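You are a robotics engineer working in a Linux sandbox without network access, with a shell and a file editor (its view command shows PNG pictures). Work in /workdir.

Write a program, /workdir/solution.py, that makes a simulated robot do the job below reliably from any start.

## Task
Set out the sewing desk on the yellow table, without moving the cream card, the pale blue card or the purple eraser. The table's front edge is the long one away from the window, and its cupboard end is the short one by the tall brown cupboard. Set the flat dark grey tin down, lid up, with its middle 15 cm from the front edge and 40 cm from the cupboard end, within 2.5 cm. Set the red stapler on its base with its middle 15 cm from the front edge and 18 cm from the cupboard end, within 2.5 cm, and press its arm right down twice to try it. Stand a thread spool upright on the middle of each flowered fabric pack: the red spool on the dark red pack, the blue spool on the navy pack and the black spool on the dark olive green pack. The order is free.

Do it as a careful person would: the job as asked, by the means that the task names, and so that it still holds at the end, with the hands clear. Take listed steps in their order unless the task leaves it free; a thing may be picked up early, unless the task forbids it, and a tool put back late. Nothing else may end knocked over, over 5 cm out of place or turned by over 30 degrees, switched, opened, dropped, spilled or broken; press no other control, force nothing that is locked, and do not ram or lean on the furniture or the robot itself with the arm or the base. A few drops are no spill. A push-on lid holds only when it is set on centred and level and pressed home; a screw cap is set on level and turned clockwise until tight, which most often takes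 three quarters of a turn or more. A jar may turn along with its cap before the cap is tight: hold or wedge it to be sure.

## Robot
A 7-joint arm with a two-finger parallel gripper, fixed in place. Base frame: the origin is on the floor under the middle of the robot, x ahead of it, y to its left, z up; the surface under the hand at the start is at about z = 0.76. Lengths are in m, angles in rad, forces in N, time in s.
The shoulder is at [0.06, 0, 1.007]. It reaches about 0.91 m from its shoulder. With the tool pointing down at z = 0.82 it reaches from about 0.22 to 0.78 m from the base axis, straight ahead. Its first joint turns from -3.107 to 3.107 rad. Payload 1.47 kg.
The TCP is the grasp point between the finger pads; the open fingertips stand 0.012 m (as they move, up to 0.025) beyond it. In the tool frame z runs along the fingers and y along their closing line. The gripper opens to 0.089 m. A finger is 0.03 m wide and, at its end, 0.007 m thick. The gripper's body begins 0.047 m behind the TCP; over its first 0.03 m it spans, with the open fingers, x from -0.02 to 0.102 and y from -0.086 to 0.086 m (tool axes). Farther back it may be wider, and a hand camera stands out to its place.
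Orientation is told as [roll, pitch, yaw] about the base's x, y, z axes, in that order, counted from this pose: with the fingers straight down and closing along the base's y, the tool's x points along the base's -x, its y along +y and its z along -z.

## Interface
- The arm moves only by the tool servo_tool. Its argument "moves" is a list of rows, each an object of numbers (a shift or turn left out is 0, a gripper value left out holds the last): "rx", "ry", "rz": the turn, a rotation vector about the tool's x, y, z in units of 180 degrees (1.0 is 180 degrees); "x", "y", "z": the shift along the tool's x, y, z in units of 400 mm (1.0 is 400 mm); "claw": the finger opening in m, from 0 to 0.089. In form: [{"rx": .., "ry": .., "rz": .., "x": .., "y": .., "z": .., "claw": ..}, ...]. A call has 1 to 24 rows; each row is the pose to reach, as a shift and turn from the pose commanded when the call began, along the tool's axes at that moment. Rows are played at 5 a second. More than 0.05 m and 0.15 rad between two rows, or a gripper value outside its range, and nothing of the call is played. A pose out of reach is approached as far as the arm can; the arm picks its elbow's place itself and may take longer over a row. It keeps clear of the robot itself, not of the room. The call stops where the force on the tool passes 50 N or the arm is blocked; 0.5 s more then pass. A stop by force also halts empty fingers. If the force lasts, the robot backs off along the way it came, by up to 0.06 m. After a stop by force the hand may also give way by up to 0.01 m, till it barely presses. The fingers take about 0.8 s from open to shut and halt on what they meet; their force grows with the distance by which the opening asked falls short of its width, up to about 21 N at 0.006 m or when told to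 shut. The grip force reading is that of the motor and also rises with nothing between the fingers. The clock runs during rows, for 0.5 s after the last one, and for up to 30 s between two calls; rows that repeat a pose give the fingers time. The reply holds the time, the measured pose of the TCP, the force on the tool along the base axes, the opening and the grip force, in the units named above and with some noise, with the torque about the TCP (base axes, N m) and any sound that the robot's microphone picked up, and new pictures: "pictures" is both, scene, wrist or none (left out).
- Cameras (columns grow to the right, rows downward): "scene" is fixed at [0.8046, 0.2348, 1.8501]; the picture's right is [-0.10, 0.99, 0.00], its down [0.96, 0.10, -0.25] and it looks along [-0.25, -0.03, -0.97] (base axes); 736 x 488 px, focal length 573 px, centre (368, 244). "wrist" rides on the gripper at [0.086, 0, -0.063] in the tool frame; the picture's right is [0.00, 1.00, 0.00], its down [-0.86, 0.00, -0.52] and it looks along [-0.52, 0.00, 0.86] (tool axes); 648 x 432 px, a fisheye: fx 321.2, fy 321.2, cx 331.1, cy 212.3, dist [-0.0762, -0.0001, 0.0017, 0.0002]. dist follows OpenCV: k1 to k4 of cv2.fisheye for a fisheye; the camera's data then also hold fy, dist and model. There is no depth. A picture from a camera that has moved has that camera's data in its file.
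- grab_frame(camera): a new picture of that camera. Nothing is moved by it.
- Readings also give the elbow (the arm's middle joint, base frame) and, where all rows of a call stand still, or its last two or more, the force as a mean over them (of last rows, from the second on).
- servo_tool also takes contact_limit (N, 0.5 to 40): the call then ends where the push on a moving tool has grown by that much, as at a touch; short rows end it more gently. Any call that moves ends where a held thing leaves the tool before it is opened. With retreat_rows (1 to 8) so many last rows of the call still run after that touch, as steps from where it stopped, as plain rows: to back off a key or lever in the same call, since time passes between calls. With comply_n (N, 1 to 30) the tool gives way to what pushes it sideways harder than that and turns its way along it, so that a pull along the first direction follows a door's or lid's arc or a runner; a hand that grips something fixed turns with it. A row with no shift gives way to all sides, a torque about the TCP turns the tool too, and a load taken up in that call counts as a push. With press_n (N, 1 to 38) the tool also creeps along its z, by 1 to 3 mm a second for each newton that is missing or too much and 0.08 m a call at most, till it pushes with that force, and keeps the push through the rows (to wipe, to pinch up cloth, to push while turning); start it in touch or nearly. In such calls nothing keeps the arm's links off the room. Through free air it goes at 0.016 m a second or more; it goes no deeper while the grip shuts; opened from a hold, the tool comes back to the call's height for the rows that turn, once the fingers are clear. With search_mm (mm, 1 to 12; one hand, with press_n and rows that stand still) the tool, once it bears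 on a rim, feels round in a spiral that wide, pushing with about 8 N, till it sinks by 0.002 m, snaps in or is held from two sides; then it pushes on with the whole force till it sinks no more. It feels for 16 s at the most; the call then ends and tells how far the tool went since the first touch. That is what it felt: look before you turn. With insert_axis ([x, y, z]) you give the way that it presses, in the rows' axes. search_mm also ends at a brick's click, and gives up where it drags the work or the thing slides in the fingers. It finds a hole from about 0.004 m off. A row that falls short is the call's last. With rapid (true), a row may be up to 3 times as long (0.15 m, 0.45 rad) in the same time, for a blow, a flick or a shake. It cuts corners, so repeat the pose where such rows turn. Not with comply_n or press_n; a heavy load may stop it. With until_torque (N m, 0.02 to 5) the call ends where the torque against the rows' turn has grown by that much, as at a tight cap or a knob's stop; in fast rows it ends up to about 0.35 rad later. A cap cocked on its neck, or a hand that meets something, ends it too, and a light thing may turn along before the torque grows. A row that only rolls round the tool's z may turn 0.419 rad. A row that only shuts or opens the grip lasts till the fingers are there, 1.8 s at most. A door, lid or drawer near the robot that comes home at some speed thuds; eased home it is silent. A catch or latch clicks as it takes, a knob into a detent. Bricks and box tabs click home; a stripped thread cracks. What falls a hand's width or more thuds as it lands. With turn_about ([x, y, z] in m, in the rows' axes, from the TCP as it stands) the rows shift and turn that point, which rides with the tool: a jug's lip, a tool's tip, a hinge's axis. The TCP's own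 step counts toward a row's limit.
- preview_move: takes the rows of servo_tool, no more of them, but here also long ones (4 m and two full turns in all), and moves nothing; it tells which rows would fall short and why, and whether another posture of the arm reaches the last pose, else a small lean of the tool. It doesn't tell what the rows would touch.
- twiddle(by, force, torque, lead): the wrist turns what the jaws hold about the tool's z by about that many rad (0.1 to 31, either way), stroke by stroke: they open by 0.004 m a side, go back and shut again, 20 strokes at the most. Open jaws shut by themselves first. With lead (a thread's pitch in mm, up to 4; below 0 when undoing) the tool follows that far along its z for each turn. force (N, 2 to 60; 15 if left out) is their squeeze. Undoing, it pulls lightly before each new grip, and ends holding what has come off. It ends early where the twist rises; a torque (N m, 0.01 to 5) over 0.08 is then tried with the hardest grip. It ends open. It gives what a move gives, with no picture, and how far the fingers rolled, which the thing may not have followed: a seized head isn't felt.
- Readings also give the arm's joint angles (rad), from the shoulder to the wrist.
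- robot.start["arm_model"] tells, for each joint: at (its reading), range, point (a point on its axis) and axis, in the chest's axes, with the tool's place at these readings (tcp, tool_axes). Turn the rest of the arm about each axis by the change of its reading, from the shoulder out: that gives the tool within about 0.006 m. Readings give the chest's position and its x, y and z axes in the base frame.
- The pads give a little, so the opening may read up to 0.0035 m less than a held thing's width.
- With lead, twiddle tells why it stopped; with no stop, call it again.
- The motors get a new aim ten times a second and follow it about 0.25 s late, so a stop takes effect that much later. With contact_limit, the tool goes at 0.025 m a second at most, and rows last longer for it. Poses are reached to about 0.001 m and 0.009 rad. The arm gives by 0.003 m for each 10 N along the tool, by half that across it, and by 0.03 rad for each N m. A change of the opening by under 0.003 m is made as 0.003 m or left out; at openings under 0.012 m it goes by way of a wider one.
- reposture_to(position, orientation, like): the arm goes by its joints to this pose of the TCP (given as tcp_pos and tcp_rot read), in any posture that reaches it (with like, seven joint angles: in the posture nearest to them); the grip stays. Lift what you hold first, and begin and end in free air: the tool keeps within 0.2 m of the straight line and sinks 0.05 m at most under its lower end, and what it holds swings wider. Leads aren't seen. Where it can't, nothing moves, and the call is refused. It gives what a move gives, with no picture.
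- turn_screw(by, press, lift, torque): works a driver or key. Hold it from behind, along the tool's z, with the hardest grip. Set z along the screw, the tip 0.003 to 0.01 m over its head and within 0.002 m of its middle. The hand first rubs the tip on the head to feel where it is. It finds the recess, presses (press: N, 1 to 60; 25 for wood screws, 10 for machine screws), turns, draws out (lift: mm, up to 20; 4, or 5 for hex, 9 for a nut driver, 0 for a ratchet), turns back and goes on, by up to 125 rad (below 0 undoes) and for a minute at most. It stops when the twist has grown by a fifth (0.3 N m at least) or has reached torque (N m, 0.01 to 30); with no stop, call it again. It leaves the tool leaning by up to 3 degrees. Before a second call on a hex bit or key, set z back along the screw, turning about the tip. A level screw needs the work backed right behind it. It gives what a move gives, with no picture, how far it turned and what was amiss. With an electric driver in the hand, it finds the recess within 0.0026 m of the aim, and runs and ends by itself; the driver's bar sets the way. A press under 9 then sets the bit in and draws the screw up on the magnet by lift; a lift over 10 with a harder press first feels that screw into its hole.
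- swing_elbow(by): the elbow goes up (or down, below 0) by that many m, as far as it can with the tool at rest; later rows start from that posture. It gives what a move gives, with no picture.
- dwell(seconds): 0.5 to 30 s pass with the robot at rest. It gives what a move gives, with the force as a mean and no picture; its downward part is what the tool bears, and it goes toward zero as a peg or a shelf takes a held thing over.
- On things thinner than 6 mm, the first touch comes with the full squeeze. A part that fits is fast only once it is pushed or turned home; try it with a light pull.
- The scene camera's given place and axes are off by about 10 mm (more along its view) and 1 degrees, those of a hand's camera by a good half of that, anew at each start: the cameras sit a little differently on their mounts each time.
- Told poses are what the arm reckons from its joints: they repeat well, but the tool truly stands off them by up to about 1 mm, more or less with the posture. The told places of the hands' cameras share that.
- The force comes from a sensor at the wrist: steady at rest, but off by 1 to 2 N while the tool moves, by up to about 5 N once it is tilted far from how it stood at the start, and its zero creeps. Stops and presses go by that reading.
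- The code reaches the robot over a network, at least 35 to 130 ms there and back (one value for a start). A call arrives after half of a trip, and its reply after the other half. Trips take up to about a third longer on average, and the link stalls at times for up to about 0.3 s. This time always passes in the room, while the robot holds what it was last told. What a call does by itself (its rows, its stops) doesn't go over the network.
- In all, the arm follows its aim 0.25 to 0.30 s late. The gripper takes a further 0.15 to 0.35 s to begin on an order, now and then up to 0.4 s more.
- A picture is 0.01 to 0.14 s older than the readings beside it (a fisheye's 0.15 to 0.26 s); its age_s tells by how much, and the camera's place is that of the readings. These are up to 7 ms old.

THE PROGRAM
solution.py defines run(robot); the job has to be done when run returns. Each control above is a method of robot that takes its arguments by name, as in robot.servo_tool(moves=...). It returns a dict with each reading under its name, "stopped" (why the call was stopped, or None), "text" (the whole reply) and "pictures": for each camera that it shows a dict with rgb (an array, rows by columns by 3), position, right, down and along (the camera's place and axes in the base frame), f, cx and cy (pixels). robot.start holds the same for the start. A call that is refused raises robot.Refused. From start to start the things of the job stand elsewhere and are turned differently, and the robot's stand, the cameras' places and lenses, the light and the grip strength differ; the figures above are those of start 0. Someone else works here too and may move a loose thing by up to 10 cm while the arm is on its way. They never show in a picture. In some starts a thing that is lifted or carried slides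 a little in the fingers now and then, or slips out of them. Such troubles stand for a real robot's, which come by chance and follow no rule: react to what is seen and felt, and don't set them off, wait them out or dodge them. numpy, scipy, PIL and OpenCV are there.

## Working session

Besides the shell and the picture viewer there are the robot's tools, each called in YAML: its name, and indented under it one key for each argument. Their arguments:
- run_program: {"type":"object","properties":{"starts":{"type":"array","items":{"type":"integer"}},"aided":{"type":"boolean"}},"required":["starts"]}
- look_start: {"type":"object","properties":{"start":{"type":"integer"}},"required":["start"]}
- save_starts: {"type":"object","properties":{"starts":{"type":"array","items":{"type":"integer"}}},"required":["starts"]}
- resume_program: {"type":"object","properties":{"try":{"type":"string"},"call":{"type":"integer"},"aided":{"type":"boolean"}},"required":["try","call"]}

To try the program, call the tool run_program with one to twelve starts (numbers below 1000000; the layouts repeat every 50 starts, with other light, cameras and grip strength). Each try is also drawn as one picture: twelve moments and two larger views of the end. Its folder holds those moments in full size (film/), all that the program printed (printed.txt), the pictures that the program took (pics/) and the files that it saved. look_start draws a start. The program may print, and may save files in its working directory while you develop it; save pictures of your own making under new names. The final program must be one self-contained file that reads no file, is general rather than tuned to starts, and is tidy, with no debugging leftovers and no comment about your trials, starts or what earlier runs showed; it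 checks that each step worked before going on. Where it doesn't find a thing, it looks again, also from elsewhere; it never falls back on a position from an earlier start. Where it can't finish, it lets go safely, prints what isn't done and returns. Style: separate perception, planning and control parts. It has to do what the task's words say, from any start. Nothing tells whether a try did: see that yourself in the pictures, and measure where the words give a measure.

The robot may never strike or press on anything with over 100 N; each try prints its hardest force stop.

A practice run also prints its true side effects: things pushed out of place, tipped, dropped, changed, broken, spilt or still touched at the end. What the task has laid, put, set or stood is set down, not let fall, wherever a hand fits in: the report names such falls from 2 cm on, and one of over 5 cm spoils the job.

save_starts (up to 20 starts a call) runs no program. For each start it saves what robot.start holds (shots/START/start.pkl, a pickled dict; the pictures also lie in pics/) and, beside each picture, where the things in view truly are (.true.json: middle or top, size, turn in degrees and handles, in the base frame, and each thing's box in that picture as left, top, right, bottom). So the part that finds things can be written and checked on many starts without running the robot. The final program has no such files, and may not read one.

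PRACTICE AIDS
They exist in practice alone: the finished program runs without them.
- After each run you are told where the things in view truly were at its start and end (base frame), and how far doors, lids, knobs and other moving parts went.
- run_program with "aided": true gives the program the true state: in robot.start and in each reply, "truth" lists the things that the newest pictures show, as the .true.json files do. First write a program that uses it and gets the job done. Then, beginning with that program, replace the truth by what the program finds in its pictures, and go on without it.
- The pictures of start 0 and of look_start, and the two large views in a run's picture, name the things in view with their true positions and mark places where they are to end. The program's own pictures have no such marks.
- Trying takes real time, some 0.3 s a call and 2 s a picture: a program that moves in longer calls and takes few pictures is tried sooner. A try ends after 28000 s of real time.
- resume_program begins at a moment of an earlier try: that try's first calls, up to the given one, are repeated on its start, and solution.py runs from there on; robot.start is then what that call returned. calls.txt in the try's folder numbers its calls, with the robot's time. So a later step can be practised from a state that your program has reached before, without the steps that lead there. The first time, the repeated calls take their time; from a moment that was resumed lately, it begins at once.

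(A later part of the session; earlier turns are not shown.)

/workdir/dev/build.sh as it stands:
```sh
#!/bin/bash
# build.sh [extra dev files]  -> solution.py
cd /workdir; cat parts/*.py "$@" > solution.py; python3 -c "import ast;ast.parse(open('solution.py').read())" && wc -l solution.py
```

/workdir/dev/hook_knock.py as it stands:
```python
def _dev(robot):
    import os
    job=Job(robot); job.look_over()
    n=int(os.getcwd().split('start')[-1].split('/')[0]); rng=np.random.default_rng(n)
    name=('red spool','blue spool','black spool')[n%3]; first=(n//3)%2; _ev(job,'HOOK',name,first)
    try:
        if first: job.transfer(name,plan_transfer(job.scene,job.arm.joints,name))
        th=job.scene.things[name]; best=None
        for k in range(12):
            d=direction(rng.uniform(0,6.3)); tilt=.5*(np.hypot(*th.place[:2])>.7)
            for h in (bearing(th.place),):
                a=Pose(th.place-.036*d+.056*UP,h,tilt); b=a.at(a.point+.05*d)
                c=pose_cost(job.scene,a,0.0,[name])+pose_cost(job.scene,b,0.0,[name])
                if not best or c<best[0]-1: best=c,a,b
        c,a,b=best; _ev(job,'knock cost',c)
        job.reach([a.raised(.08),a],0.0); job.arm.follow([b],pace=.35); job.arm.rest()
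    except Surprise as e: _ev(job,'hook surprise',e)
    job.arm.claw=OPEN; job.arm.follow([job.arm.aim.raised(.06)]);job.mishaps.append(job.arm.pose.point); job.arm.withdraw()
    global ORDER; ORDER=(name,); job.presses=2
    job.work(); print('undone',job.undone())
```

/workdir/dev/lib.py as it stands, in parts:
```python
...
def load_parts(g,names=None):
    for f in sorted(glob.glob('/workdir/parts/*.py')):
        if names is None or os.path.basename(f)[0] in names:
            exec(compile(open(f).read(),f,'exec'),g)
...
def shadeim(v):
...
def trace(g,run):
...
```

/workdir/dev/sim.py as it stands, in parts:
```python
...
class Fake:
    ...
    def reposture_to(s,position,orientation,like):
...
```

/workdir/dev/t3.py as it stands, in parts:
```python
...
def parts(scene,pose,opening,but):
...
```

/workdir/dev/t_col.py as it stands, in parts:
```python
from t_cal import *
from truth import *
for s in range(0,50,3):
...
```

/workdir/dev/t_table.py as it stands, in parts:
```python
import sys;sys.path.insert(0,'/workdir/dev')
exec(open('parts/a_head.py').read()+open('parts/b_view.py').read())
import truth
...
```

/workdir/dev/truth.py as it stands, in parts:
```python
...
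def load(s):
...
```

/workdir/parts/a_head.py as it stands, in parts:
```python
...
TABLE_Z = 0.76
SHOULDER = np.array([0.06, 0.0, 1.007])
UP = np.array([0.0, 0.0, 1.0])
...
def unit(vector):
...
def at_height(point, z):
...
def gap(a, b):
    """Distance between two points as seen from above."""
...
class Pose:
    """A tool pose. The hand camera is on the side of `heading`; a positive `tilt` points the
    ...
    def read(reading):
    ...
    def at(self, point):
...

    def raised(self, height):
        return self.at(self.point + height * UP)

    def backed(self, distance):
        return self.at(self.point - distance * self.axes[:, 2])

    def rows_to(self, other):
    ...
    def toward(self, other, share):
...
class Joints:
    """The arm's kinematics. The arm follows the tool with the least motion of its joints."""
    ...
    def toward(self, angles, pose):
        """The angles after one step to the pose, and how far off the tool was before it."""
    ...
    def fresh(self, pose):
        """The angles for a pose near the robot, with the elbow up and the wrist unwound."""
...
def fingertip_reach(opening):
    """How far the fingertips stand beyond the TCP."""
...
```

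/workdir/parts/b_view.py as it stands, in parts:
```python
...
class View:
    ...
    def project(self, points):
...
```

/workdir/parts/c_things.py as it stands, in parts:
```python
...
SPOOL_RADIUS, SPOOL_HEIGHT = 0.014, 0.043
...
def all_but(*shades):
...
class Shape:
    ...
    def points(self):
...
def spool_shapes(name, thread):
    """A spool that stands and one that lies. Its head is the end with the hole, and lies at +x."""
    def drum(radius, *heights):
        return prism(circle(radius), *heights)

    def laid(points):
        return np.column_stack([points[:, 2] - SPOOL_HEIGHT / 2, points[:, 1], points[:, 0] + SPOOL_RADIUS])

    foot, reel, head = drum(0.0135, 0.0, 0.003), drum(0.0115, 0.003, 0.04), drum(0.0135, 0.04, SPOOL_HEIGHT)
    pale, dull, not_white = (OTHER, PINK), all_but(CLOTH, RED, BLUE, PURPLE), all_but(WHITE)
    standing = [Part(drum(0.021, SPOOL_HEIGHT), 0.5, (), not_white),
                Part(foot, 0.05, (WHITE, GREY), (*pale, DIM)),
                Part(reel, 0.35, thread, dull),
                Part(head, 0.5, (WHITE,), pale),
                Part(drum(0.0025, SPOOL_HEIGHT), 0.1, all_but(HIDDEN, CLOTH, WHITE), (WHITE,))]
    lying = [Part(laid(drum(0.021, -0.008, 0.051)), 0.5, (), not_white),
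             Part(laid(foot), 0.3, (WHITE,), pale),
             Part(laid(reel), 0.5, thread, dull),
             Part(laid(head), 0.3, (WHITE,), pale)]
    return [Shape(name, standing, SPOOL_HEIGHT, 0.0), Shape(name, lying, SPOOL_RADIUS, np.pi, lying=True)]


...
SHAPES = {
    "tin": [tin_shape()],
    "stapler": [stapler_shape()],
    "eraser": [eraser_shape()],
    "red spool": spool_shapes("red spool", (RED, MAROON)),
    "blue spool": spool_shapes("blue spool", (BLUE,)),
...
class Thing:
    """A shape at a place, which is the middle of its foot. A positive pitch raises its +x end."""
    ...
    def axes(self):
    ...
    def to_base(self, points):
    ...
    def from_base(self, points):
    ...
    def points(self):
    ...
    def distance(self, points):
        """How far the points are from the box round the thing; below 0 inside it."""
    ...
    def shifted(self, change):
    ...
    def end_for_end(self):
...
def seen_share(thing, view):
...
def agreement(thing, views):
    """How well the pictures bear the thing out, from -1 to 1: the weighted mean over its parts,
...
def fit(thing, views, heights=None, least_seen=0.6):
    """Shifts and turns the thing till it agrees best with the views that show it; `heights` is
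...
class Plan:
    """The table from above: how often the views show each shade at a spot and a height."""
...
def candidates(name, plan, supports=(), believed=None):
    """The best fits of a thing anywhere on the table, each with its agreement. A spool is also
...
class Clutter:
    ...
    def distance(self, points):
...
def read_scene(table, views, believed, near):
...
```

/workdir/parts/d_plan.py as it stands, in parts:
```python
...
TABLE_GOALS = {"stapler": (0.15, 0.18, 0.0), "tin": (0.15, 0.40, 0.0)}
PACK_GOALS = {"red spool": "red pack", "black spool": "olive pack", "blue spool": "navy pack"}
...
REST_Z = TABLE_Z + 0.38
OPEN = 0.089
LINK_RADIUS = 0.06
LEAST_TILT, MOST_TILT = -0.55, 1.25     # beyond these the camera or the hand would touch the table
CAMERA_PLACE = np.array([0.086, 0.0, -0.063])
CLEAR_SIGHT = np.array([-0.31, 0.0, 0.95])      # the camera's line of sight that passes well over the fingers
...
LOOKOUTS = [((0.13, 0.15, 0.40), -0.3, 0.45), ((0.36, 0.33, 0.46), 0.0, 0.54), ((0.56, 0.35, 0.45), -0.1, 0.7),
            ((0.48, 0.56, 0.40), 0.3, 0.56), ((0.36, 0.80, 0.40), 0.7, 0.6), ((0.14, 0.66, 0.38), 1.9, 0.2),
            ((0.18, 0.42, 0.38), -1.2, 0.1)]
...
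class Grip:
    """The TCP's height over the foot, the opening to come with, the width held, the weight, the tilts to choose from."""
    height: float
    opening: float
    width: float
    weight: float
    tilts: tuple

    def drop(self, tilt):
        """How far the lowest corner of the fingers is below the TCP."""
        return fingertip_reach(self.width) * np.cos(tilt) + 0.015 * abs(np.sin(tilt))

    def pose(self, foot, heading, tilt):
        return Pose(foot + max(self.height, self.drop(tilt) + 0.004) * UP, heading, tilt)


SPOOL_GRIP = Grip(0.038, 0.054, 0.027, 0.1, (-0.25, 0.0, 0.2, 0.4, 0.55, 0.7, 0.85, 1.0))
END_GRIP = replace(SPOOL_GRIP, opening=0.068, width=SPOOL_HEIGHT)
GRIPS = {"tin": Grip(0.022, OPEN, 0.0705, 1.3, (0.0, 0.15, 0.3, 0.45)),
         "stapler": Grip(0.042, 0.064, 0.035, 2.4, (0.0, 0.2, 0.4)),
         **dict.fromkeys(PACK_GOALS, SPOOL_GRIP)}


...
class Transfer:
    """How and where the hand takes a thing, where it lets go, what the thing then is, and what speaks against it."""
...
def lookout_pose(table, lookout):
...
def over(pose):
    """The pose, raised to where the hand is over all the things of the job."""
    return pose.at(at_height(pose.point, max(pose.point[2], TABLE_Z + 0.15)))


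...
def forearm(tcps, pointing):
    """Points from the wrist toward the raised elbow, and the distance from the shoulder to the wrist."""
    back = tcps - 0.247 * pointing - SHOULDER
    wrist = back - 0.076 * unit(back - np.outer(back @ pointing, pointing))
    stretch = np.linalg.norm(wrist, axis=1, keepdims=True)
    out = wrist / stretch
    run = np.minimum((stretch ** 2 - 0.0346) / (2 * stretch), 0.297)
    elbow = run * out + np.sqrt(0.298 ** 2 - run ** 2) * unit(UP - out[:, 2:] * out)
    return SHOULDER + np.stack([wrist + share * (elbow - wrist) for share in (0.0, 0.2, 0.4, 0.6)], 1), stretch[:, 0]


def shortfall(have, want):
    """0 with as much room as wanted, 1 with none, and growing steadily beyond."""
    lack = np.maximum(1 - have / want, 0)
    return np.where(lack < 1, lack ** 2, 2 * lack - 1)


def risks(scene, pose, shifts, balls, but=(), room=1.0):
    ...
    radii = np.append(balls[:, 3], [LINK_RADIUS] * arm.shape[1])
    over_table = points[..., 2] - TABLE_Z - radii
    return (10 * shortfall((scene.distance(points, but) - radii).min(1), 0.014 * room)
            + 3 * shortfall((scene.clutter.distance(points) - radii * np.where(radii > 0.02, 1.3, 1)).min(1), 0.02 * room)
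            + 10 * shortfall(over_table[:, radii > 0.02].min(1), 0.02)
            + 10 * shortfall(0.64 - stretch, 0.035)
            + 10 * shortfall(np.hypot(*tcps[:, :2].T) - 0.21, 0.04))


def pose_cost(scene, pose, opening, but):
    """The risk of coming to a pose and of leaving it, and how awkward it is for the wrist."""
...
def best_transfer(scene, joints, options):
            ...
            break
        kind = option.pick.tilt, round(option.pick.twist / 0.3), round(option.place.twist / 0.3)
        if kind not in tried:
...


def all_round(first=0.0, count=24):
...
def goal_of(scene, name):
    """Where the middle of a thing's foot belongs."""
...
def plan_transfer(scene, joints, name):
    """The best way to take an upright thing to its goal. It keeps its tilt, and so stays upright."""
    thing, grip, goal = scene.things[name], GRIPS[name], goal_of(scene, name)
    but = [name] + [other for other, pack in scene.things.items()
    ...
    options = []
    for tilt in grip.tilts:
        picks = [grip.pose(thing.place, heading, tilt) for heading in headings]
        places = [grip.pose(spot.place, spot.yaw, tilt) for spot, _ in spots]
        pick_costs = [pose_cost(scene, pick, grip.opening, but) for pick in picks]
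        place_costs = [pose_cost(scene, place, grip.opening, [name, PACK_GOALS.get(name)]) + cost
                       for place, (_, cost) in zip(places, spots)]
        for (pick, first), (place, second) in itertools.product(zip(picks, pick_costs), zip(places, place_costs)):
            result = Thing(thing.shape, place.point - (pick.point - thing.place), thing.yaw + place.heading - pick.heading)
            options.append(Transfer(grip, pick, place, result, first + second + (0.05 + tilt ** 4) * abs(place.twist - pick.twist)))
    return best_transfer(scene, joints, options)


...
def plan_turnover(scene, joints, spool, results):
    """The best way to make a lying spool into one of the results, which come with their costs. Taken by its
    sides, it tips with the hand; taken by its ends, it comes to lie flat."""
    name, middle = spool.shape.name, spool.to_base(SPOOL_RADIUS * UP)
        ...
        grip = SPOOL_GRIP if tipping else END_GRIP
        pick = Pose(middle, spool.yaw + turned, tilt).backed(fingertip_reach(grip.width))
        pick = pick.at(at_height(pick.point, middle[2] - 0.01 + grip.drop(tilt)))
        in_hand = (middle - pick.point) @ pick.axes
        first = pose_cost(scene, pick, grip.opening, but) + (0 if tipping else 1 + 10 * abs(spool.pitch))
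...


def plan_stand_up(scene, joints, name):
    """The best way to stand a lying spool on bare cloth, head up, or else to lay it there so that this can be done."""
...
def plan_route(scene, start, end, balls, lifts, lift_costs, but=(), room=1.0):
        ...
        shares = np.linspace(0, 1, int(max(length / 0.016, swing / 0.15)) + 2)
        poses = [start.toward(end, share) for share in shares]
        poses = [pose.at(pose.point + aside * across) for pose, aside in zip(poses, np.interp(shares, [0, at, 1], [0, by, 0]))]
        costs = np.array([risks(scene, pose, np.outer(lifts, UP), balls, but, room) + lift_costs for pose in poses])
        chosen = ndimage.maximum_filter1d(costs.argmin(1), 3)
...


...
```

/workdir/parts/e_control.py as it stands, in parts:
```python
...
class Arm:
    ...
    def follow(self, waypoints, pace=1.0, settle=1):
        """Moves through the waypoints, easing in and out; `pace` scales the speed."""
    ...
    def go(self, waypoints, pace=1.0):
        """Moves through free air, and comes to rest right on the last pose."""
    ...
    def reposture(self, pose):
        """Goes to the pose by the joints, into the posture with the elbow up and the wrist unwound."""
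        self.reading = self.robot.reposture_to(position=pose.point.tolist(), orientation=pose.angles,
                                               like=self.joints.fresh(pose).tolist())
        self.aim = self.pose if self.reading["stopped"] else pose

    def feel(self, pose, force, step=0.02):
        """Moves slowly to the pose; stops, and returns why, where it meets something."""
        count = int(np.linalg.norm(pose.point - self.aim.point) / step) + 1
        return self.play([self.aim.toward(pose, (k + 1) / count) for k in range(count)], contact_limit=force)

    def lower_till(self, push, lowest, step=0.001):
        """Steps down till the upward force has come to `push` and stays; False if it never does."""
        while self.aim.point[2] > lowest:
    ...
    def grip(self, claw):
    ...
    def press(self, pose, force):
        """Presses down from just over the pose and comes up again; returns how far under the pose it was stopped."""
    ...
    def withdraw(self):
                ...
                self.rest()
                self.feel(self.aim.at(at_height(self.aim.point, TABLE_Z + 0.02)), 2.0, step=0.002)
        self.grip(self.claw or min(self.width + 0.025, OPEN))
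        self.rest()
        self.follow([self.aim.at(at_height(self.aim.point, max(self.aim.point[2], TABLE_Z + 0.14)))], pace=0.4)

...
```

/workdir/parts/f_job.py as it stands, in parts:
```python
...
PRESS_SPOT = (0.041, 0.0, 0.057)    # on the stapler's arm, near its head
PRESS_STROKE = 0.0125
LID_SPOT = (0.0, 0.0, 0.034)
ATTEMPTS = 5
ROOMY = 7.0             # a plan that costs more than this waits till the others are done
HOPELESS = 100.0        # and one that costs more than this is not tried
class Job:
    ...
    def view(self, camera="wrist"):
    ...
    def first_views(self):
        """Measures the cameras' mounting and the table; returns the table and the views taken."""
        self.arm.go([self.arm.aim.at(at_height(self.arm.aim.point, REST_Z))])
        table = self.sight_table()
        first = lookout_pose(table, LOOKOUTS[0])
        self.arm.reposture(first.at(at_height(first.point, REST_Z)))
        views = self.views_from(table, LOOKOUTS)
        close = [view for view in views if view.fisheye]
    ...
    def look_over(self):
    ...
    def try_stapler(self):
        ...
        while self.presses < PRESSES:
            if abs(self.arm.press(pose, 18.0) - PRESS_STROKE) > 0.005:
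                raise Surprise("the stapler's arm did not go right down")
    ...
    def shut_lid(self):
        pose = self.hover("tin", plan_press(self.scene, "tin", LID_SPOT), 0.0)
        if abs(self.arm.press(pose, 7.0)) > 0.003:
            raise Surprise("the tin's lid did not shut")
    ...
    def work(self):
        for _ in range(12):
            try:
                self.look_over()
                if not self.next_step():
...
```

View /workdir/dev/m.png

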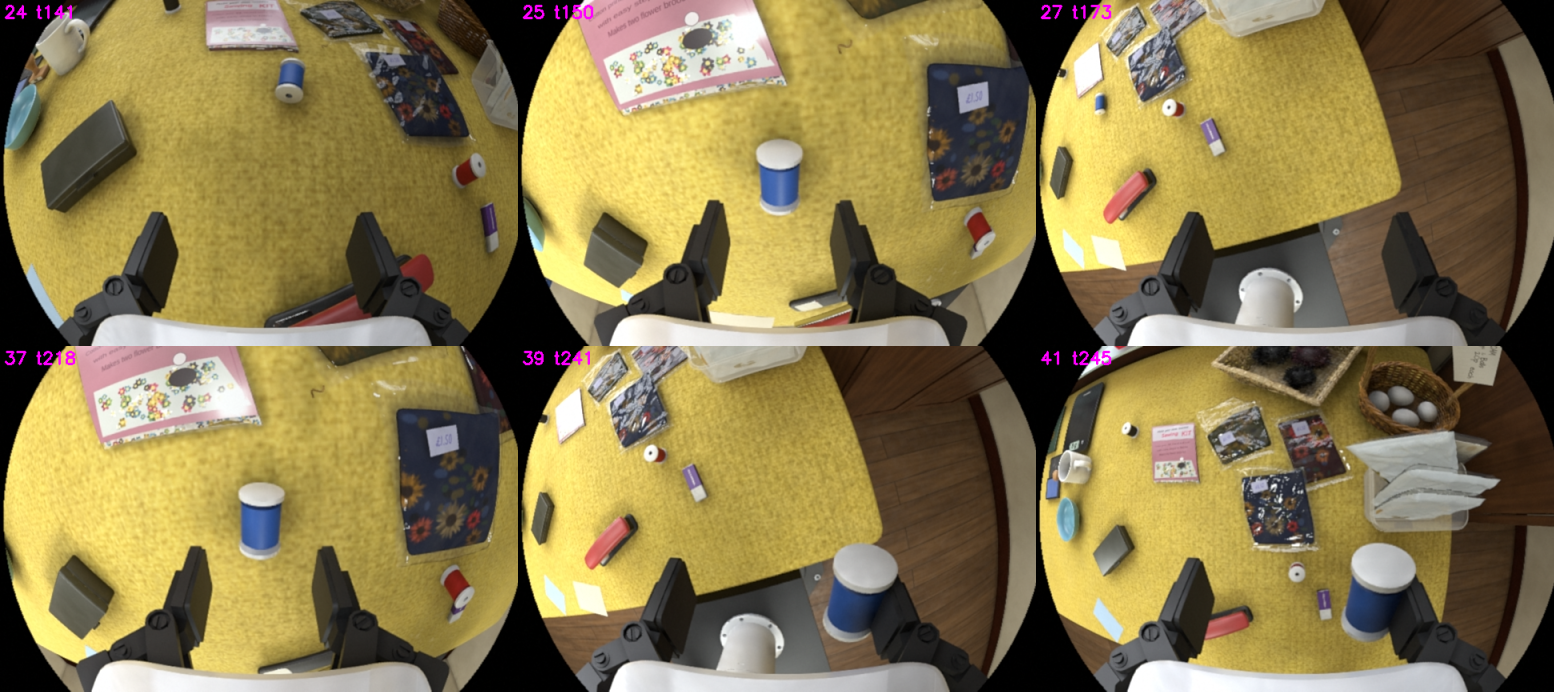

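```bash
cd /workdir && export OMP_NUM_THREADS=1 OPENBLAS_NUM_THREADS=1 && cat > dev/t7.py <<'E'
import sys;sys.path.insert(0,'/workdir/dev')
from lib import *
load_parts(globals(),'abcd')
np.set_printoptions(linewidth=200,precision=3,suppress=True)
ims=[]
run,name,k,n=sys.argv[1],sys.argv[2]+' spool',int(sys.argv[3]),int(sys.argv[4])
L,T,V,TH,looks,calls=trace(globals(),run)
e=looks[k]; vs=[V(i) for i in range(e-n+1,e+1)]
t=[[t for t in L[i]['truth'] if 'spool' in t['name']] for i in range(e-n+1,e+1)]; t=[x for x in t if len(x)==3][-1][['red spool','blue spool','black spool'].index(name)]; c=np.array(t['centre'])
print(run,k,T.from_base(c)*1000,t['tilt'],t['yaw'])
p=Plan(T,vs)
C=candidates(name,p,[t.place for n,t in TH(k).items() if 'pack' in n]+[c+[.02,.02,0]])
for x,s in C: print('   ',T.from_base(x.to_base(SPOOL_RADIUS*UP))*1000,x.shape.lying,round(np.degrees(x.yaw)),round(np.degrees(x.pitch)),round(s,2))
best,s=fit(Thing(SHAPES[name][1],c-SPOOL_RADIUS*UP,np.radians(t['yaw']+90)),vs,heights=(.759,.79)); print('from truth',s,T.from_base(best.place)*1000,[round(agreement(best,[v]),2) for v in vs])
for v in vs:
    x,y=v.project(c[None])[0].astype(int)
    if 30<x<v.size[0]-30 and 30<y<v.size[1]-30 and seen_share(best,v)>.6:
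        im=cv2.resize((v.colour[y-30:y+30,x-30:x+30]*170).clip(0,255).astype(np.uint8),(180,180))
        for part in best.shape.parts[1:]:
            cv2.polylines(im,[cv2.convexHull(((v.project(best.to_base(part.points))-[x-30.5,y-30.5])*3).astype(np.int32))],True,(0,255,0),1)
        ims.append(im); ims.append(cv2.resize(shadeim(v)[y-30:y+30,x-30:x+30],(180,180),interpolation=0))
while len(ims)%8: ims.append(ims[0]*0)
cv2.imwrite('dev/m.png',np.vstack([np.hstack(ims[i:i+8]) for i in range(0,len(ims),8)])[...,::-1])
E
python3 dev/t7.py 017_start321 red 1 16
```

```text
017_start321 1 [541.321 248.311  14.   ] 90 -161.0
    [540.133 248.096  14.985] True 109 3 0.28
    [540.089 248.843  15.485] True 109 3 0.25
    [492.352 558.085  12.458] True 182 16 0.1
    [596.506 695.759  15.   ] False 0 0 0.07
from truth 0.3355731225296442 [541.109 247.927   0.   ] [np.float64(0.0), np.float64(0.19), np.float64(0.69), np.float64(0.7), np.float64(0.31), np.float64(0.02), np.float64(0.35), np.float64(0.0), np.float64(0.0), np.float64(0.0), np.float64(0.17), np.float64(0.0), np.float64(0.25), np.float64(0.46), np.float64(0.0), np.float64(0.63)]
```

View /workdir/dev/m.png

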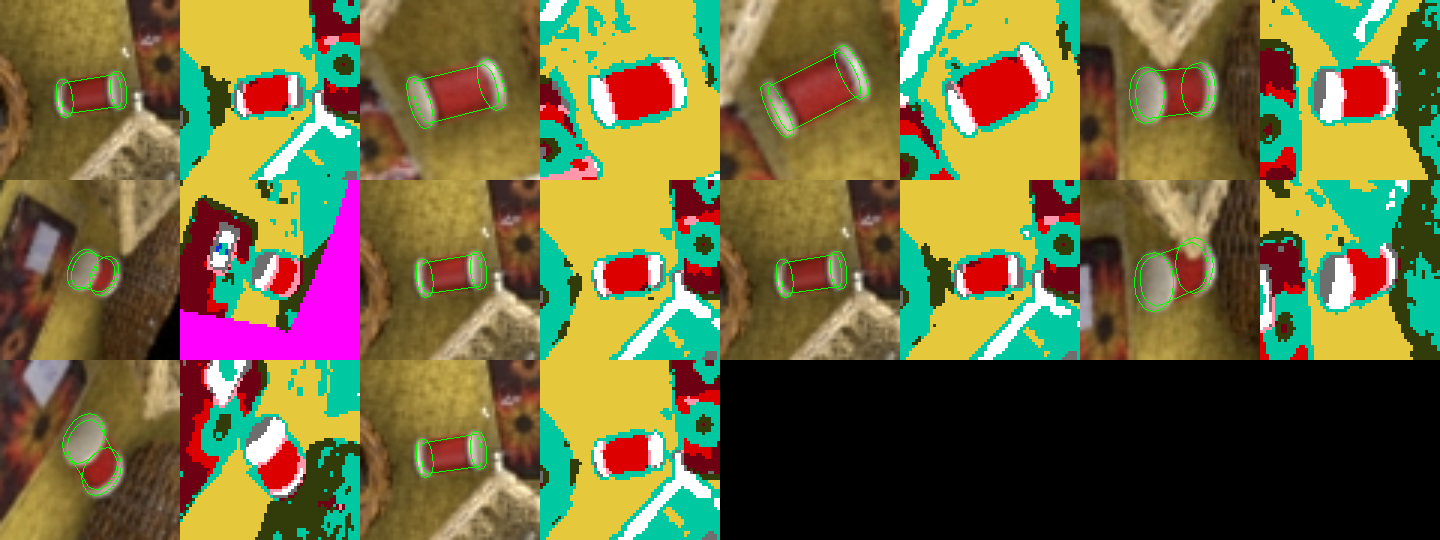

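```bash
cd /workdir && export OMP_NUM_THREADS=1 OPENBLAS_NUM_THREADS=1 && python3 - <<'E'
def sub(p,*pairs):
    p='/workdir/parts/'+p; s=open(p).read()
    for a,b in pairs:
        assert s.count(a)==1,(a,s.count(a)); s=s.replace(a,b)
    open(p,'w').write(s)
sub('c_things.py',("""    pale, dull, not_white = (OTHER, PINK), all_but(CLOTH, RED, BLUE, PURPLE), all_but(WHITE)
""","""    pale = tuple({OTHER, PINK, GREY} - set(thread))
    dull, not_white = all_but(CLOTH, RED, BLUE, PURPLE), all_but(WHITE)
"""))
sub('d_plan.py',
('''    """The TCP's height over the foot, the opening to come with, the width held, the weight, the tilts to choose from."""
    height: float
    opening: float
    width: float
    weight: float
    tilts: tuple
''','''    """A way to hold a thing."""
    height: float       # of the hold over the thing's foot
    opening: float      # with which the fingers come and go
    width: float        # that they hold
    weight: float       # of the thing, in newtons
    tilts: tuple        # to choose from
    short: float = 0.0  # by which the TCP stays back, to reach farther with the fingertips
'''),
("return Pose(foot + max(self.height, self.drop(tilt) + 0.004) * UP, heading, tilt)","return Pose(foot + max(self.height, self.drop(tilt) + 0.004) * UP, heading, tilt).backed(self.short)"),
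('''END_GRIP = replace(SPOOL_GRIP, opening=0.068, width=SPOOL_HEIGHT)
GRIPS = {"tin": Grip(0.022, OPEN, 0.0705, 1.3, (0.0, 0.15, 0.3, 0.45)),
         "stapler": Grip(0.042, 0.064, 0.035, 2.4, (0.0, 0.2, 0.4)),
         **dict.fromkeys(PACK_GOALS, SPOOL_GRIP)}
''','''TIP_GRIP = replace(SPOOL_GRIP, tilts=(0.85, 1.0), short=0.018)
END_GRIP = replace(SPOOL_GRIP, opening=0.068, width=SPOOL_HEIGHT)
GRIPS = {"tin": [Grip(0.022, OPEN, 0.0705, 1.3, (0.0, 0.15, 0.3, 0.45))],
         "stapler": [Grip(0.042, 0.064, 0.035, 2.4, (0.0, 0.2, 0.4))],
         **dict.fromkeys(PACK_GOALS, [SPOOL_GRIP, TIP_GRIP])}
'''),
("run = np.minimum((stretch ** 2 - 0.0346) / (2 * stretch), 0.297)","run = np.clip((stretch ** 2 - 0.0346) / (2 * stretch), -0.297, 0.297)"),
("kind = option.pick.tilt, round(","kind = option.grip, option.pick.tilt, round("),
("thing, grip, goal = scene.things[name], GRIPS[name], goal_of(scene, name)","thing, goal = scene.things[name], goal_of(scene, name)"),
("    for tilt in grip.tilts:\n        picks","    for grip, tilt in ((grip, tilt) for grip in GRIPS[name] for tilt in grip.tilts):\n        picks"),
('''        pick_costs = [pose_cost(scene, pick, grip.opening, but) for pick in picks]
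''','''        pick_costs = [pose_cost(scene, pick, grip.opening, but) + 12 * bool(grip.short) for pick in picks]
'''),
('''        for (pick, first), (place, second) in itertools.product(zip(picks, pick_costs), zip(places, place_costs)):
            result = Thing(thing.shape, place.point - (pick.point - thing.place), thing.yaw + place.heading - pick.heading)
            options.append(Transfer(grip, pick, place, result, first + second + (0.05 + tilt ** 4) * abs(place.twist - pick.twist)))
''','''        for pick, pick_cost in zip(picks, pick_costs):
            for place, place_cost, (spot, _) in zip(places, place_costs, spots):
                result = replace(spot, yaw=thing.yaw + place.heading - pick.heading)
                swing = (0.05 + tilt ** 4) * abs(place.twist - pick.twist)
                options.append(Transfer(grip, pick, place, result, pick_cost + place_cost + swing))
'''),
('''    sides, it tips with the hand; taken by its ends, it comes to lie flat."""''','''    sides, over the nearer flange, it tips with the hand; taken by its ends, it comes to lie flat."""'''),
('''        pick = Pose(middle, spool.yaw + turned, tilt).backed(fingertip_reach(grip.width))
        pick = pick.at(at_height(pick.point, middle[2] - 0.01 + grip.drop(tilt)))
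''','''        hold = middle + 0.011 * np.sign(tipping * (spool.pitch - tilt)) * spool.axes[:, 0]
        pick = Pose(hold, spool.yaw + turned, tilt).backed(fingertip_reach(grip.width))
        pick = pick.at(at_height(pick.point, hold[2] - 0.01 + grip.drop(tilt)))
'''))
sub('e_control.py',
('''        """Goes to the pose by the joints, into the posture with the elbow up and the wrist unwound."""
        self.reading = self.robot.reposture_to(position=pose.point.tolist(), orientation=pose.angles,
                                               like=self.joints.fresh(pose).tolist())
        self.aim = self.pose if self.reading["stopped"] else pose
''','''        """Goes to the pose by the joints, into the posture with the elbow up and the wrist unwound.
        Where the joints find no way, it goes there by rows first."""
        for _ in range(2):
            try:
                self.reading = self.robot.reposture_to(position=pose.point.tolist(), orientation=pose.angles,
                                                       like=self.joints.fresh(pose).tolist())
            except self.robot.Refused:
                self.follow([pose])
            else:
                self.aim = self.pose if self.reading["stopped"] else pose
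                return
'''))
E
cat > dev/t9.py <<'E'
import sys;sys.path.insert(0,'/workdir/dev')
from lib import *
load_parts(globals(),'abcd')
np.set_printoptions(linewidth=200,precision=3,suppress=True)
def scene(run,k):
    L,T,V,TH,looks,calls=trace(globals(),run); e=looks[k]
    return read_scene(T,[V(i) for i in range(e-8,e+1)],{},[]),Joints(pickle.load(open(f'/workdir/shots/{int(run[9:])%50}/start.pkl','rb')))
def desc(p): return f'c{p.cost:.1f} short {p.grip.short} t {p.pick.tilt:.2f}>{p.place.tilt:.2f} tw {p.pick.twist:.1f}>{p.place.twist:.1f} stretch {forearm(p.pick.point[None],p.pick.axes[:,2])[1][0]:.3f}'
if __name__=='__main__':
  for run,k,n in (('017_start305',1,'black spool'),('017_start305',0,'black spool'),('017_start322',0,'black spool'),('016_start200',1,'red spool'),('016_start215',0,'black spool')):
    sc,J=scene(run,k); t0=time.time(); p=plan_transfer(sc,J,n); print(run,desc(p),round(time.time()-t0))
  sc,J=scene('017_start322',1); s=sc.things['blue spool']
  for q in (s,s.end_for_end()):
    sc.things['blue spool']=q; p=plan_stand_up(sc,J,'blue spool'); print(desc(p),q.from_base(p.pick.to_base([0,0,.0248])),q.from_base(p.pick.point),p.result.shape.lying)
    sc.things['blue spool']=q=p.result
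    if q.shape.lying: p=plan_stand_up(sc,J,'blue spool'); print('  ',desc(p),q.from_base(p.pick.to_base([0,0,.0248])),q.from_base(p.pick.point),p.result.shape.lying)
E
python3 dev/t9.py; python3 dev/t_margin.py 013 014 016 017 | grep -A2 spool
```

```text
017_start305 c30.6 short 0.018 t 1.00>1.00 tw 0.0>-0.2 stretch 0.647 1
017_start305 c1.0 short 0.0 t 0.70>0.70 tw 0.0>0.0 stretch 0.607 0
017_start322 c1.0 short 0.0 t 0.70>0.70 tw 0.0>0.0 stretch 0.591 0
016_start200 c13.8 short 0.0 t 0.70>0.70 tw 0.6>-0.7 stretch 0.332 0
016_start215 c0.6 short 0.0 t 0.55>0.55 tw -0.0>0.0 stretch 0.545 0
c5.2 short 0.0 t -0.10>-0.05 tw -0.6>1.0 stretch 0.505 [-0.011  0.     0.005] [-0.013  0.     0.03 ] True
   c2.0 short 0.0 t -0.55>1.02 tw -2.1>-0.9 stretch 0.347 [0.011 0.    0.012] [0.024 0.    0.033] False
c4.8 short 0.0 t -0.10>-0.05 tw -0.6>0.0 stretch 0.505 [ 0.011 -0.     0.005] [ 0.013 -0.     0.03 ] True
   c1.8 short 0.0 t -0.40>1.17 tw 0.0>-1.3 stretch 0.535 [0.011 0.    0.01 ] [0.021 0.    0.033] False
red spool 68 WRONG [] 
  true low [(0.48, 'start321/1'), (0.68, 'start215/2'), (0.69, 'start211/2')] 
  false high [(0.48, ([496, 610, 9], False), 'start236/6'), (0.33, ([497, 559, 0], True), 'start301/0'), (0.29, ([515, 338, -1], False), 'start302/0')]
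blue spool 68 WRONG ['start322/3'] 
  true low [(-1.0, 'start322/3'), (0.56, 'start211/0'), (0.56, 'start305/6')] 
  false high [(0.42, ([416, 371, 3], True), 'start321/0'), (0.42, ([415, 373, 5], True), 'start111/0'), (0.42, ([414, 371, 2], True), 'start105/0')]
black spool 68 WRONG [] 
  true low [(0.57, 'start236/6'), (0.58, 'start228/6'), (0.76, 'start318/0')] 
  false high [(0.41, ([-29, 28, 20], True), 'start125/1'), (0.36, ([415, 160, 2], True), 'start211/2'), (0.36, ([527, 455, 2], True), 'start319/4')]
```

```bash
cd /workdir && dev/build.sh && awk 'length>120 {print FILENAME": "FNR": "length": "$0}' parts/*.py; python3 -m pyflakes solution.py 2>&1 | head; python3 - <<'E'
import ast,re,collections
s=open('/workdir/solution.py').read(); t=ast.parse(s)
names=[n.name for n in ast.walk(t) if isinstance(n,(ast.FunctionDef,ast.ClassDef))]+[x.id for n in t.body if isinstance(n,ast.Assign) for y in n.targets for x in ast.walk(y) if isinstance(x,ast.Name)]+[a.asname or a.name for n in t.body if isinstance(n,(ast.Import,ast.ImportFrom)) for a in n.names]
print([n for n in names if len(re.findall(r'\b'+n+r'\b',s))<2])
E
```

```text
1691 solution.py
parts/d_plan.py: 92: 122:     middle = [(0.045, 0.0, -0.085, 0.03), (0.08, 0.0, -0.1, 0.028)] + [(0.0, 0.0, z, 0.05) for z in (-0.18, -0.22, -0.26)]
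parts/d_plan.py: 133: 122:             + 3 * shortfall((scene.clutter.distance(points) - radii * np.where(radii > 0.02, 1.3, 1)).min(1), 0.02 * room)
parts/d_plan.py: 211: 124:         beside = [yaw for other in scene.things.values() if gap(other.place, goal) < 0.1 for yaw in all_round(other.yaw, 4)]
parts/d_plan.py: 298: 121:     bends = [(0.5, 0.0)] + [(at, side * by) for at in (0.25, 0.5, 0.75) for by in (0.04, 0.09, 0.15) for side in (1, -1)]
parts/d_plan.py: 305: 127:         poses = [pose.at(pose.point + aside * across) for pose, aside in zip(poses, np.interp(shares, [0, at, 1], [0, by, 0]))]
parts/f_job.py: 161: 129:         near = [other for other, each in self.scene.things.items() if other != name and gap(each.place, plan.place.point) < 0.15]
parts/f_job.py: 205: 121:         return gap(self.scene.things[name].place, goal_of(self.scene, name)) < (0.0235 if name in TABLE_GOALS else 0.014)
python3.13: No module named pyflakes
[]
```

```bash
cd /workdir && cat > dev/sub.py <<'E'
def sub(p,*pairs):
    p='/workdir/parts/'+p; s=open(p).read()
    for a,b in pairs:
        assert s.count(a)==1,(a,s.count(a)); s=s.replace(a,b)
    open(p,'w').write(s)
E
cd dev && python3 - <<'E'
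from sub import sub
sub('d_plan.py',
('''    middle = [(0.045, 0.0, -0.085, 0.03), (0.08, 0.0, -0.1, 0.028)] + [(0.0, 0.0, z, 0.05) for z in (-0.18, -0.22, -0.26)]
''','''    middle = [(0.045, 0.0, -0.085, 0.03), (0.08, 0.0, -0.1, 0.028)]
    middle += [(0.0, 0.0, z, 0.05) for z in (-0.18, -0.22, -0.26)]
'''),
('''    over_table = points[..., 2] - TABLE_Z - radii
    return (10 * shortfall((scene.distance(points, but) - radii).min(1), 0.014 * room)
            + 3 * shortfall((scene.clutter.distance(points) - radii * np.where(radii > 0.02, 1.3, 1)).min(1), 0.02 * room)
            + 10 * shortfall(over_table[:, radii > 0.02].min(1), 0.02)
            + 10 * shortfall(0.64 - stretch, 0.035)
            + 10 * shortfall(np.hypot(*tcps[:, :2].T) - 0.21, 0.04))
''','''    bulky = radii > 0.02
    from_things = scene.distance(points, but) - radii
    from_clutter = scene.clutter.distance(points) - radii * np.where(bulky, 1.3, 1.0)
    from_table = (points[..., 2] - TABLE_Z - radii)[:, bulky]
    return (10 * shortfall(from_things.min(1), 0.014 * room)
            + 3 * shortfall(from_clutter.min(1), 0.02 * room)
            + 10 * shortfall(from_table.min(1), 0.02)
            + 10 * shortfall(MOST_STRETCH - stretch, 0.035)
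            + 10 * shortfall(np.hypot(*tcps[:, :2].T) - LEAST_REACH, 0.04))
'''),
('''LINK_RADIUS = 0.06
''','''LINK_RADIUS = 0.06
LEAST_REACH, MOST_STRETCH = 0.21, 0.64  # of the TCP from the base's axis, and of the wrist from the shoulder
'''),
('''        beside = [yaw for other in scene.things.values() if gap(other.place, goal) < 0.1 for yaw in all_round(other.yaw, 4)]
        yaws = [*all_round(scene.table.angle), *beside]
''','''        neighbours = [other for other in scene.things.values() if gap(other.place, goal) < 0.1]
        yaws = np.concatenate([all_round(scene.table.angle), *(all_round(other.yaw, 4) for other in neighbours)])
'''),
('''    bends = [(0.5, 0.0)] + [(at, side * by) for at in (0.25, 0.5, 0.75) for by in (0.04, 0.09, 0.15) for side in (1, -1)]
''','''    bends = [(0.5, 0.0), *itertools.product((0.25, 0.5, 0.75), (0.04, -0.04, 0.09, -0.09, 0.15, -0.15))]
'''),
('''        poses = [start.toward(end, share) for share in shares]
        poses = [pose.at(pose.point + aside * across) for pose, aside in zip(poses, np.interp(shares, [0, at, 1], [0, by, 0]))]
''','''        asides = np.outer(np.interp(shares, [0, at, 1], [0, by, 0]), across)
        poses = [start.toward(end, share).shifted(aside) for share, aside in zip(shares, asides)]
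'''),
('''    """Points from the wrist toward the raised elbow, and the distance from the shoulder to the wrist."""
    back = tcps - 0.247 * pointing - SHOULDER
    wrist = back - 0.076 * unit(back - np.outer(back @ pointing, pointing))
''','''    """Points from the wrist toward the raised elbow, and the distance from the shoulder to the wrist."""
    upper_arm, lower_arm, hand, wrist_offset = 0.298, 0.351, 0.247, 0.076
    back = tcps - hand * pointing - SHOULDER
    wrist = back - wrist_offset * unit(back - np.outer(back @ pointing, pointing))
'''),
('''    run = np.clip((stretch ** 2 - 0.0346) / (2 * stretch), -0.297, 0.297)
    elbow = run * out + np.sqrt(0.298 ** 2 - run ** 2) * unit(UP - out[:, 2:] * out)
''','''    cosine = np.clip((stretch ** 2 + upper_arm ** 2 - lower_arm ** 2) / (2 * stretch * upper_arm), -0.997, 0.997)
    elbow = upper_arm * (cosine * out + np.sqrt(1 - cosine ** 2) * unit(UP - out[:, 2:] * out))
'''),
('''def shortfall(have, want):''','''def shortfall(have, want):'''))
sub('a_head.py',
('''    def raised(self, height):
        return self.at(self.point + height * UP)

    def backed(self, distance):
        return self.at(self.point - distance * self.axes[:, 2])
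''','''    def shifted(self, shift):
        return self.at(self.point + shift)

    def raised(self, height):
        return self.shifted(height * UP)

    def backed(self, distance):
        return self.shifted(-distance * self.axes[:, 2])

    def at_height(self, z):
        return self.at(at_height(self.point, z))
'''))
sub('d_plan.py',
("    return pose.at(at_height(pose.point, max(pose.point[2], TABLE_Z + 0.15)))","    return pose.at_height(max(pose.point[2], TABLE_Z + 0.15))"),
("        pick = pick.at(at_height(pick.point, hold[2] - 0.01 + grip.drop(tilt)))","        pick = pick.at_height(hold[2] - 0.01 + grip.drop(tilt))"))
sub('e_control.py',
("self.feel(self.aim.at(at_height(self.aim.point, TABLE_Z + 0.02)), 2.0, step=0.002)","self.feel(self.aim.at_height(TABLE_Z + 0.02), 2.0, step=0.002)"),
("self.follow([self.aim.at(at_height(self.aim.point, max(self.aim.point[2], TABLE_Z + 0.14)))], pace=0.4)","self.follow([over(self.aim)], pace=0.4)"))
sub('f_job.py',
("self.arm.go([self.arm.aim.at(at_height(self.arm.aim.point, REST_Z))])","self.arm.go([self.arm.aim.at_height(REST_Z)])"),
('''        first = lookout_pose(table, LOOKOUTS[0])
        self.arm.reposture(first.at(at_height(first.point, REST_Z)))
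''','''        self.arm.reposture(lookout_pose(table, LOOKOUTS[0]).at_height(REST_Z))
'''),
('''        near = [other for other, each in self.scene.things.items() if other != name and gap(each.place, plan.place.point) < 0.15]
        moved = self.moved(near, self.view())
''','''        near = {other for other, each in self.scene.things.items() if gap(each.place, plan.place.point) < 0.15}
        moved = self.moved(near - {name}, self.view())
'''),
('''        return gap(self.scene.things[name].place, goal_of(self.scene, name)) < (0.0235 if name in TABLE_GOALS else 0.014)
''','''        off = gap(self.scene.things[name].place, goal_of(self.scene, name))
        return off < (TABLE_TOLERANCE if name in TABLE_GOALS else PACK_TOLERANCE)
'''),
('''ATTEMPTS = 5
''','''TABLE_TOLERANCE, PACK_TOLERANCE = 0.0235, 0.014
ATTEMPTS, ROUNDS = 5, 12    # at each step, and of looking the table over
'''),
("        for _ in range(12):\n            try:\n                self.look_over()","        for _ in range(ROUNDS):\n            try:\n                self.look_over()"),
('''        if abs(self.arm.press(pose, 7.0)) > 0.003:''','''        if abs(self.arm.press(pose, LID_FORCE)) > 0.003:'''),
('''self.arm.press(pose, 18.0)''','''self.arm.press(pose, PRESS_FORCE)'''),
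('''PRESS_STROKE = 0.0125
LID_SPOT = (0.0, 0.0, 0.034)
''','''PRESS_STROKE, PRESS_FORCE = 0.0125, 18.0
LID_SPOT, LID_FORCE = (0.0, 0.0, 0.034), 7.0
'''))
E
cd .. && awk 'length>120 {print FILENAME": "FNR": "length": "$0}' parts/*.py; export OMP_NUM_THREADS=1 OPENBLAS_NUM_THREADS=1; python3 dev/t9.py | head -5; dev/build.sh dev/trace.py
cat > dev/check.py <<'E'
"""Summary of runs from their folders: python3 dev/check.py 018"""
import sys,glob,re,os
for d in sorted(glob.glob(f'/workdir/runs/{sys.argv[1]}_start*')):
    ev=open(d+'/events.txt').read() if os.path.exists(d+'/events.txt') else ''
    costs=' '.join(f'{n[:3]}:{c}' for n,c in re.findall(r'TRANSFER (.*?) cost (\S+)',ev))
    q=min([float(x) for x in re.findall(r' q (\S+)',ev) if float(x)>0] or [0])
    print(d.split('start')[-1],costs,'| minq',q,'| sd',re.findall(r'set_down (\S+)',ev),'press',re.findall(r'depth (\S+)',ev),re.findall(r'SURPRISE (.*?) holding',ev),'TB' if 'Traceback' in ev else '')
E
```

```text
017_start305 c30.6 short 0.018 t 1.00>1.00 tw 0.0>-0.2 stretch 0.647 1
017_start305 c1.0 short 0.0 t 0.70>0.70 tw 0.0>0.0 stretch 0.607 0
017_start322 c1.0 short 0.0 t 0.70>0.70 tw 0.0>0.0 stretch 0.591 0
016_start200 c13.8 short 0.0 t 0.70>0.70 tw 0.6>-0.7 stretch 0.332 1
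016_start215 c0.6 short 0.0 t 0.55>0.55 tw -0.0>0.0 stretch 0.545 0
1774 solution.py
```

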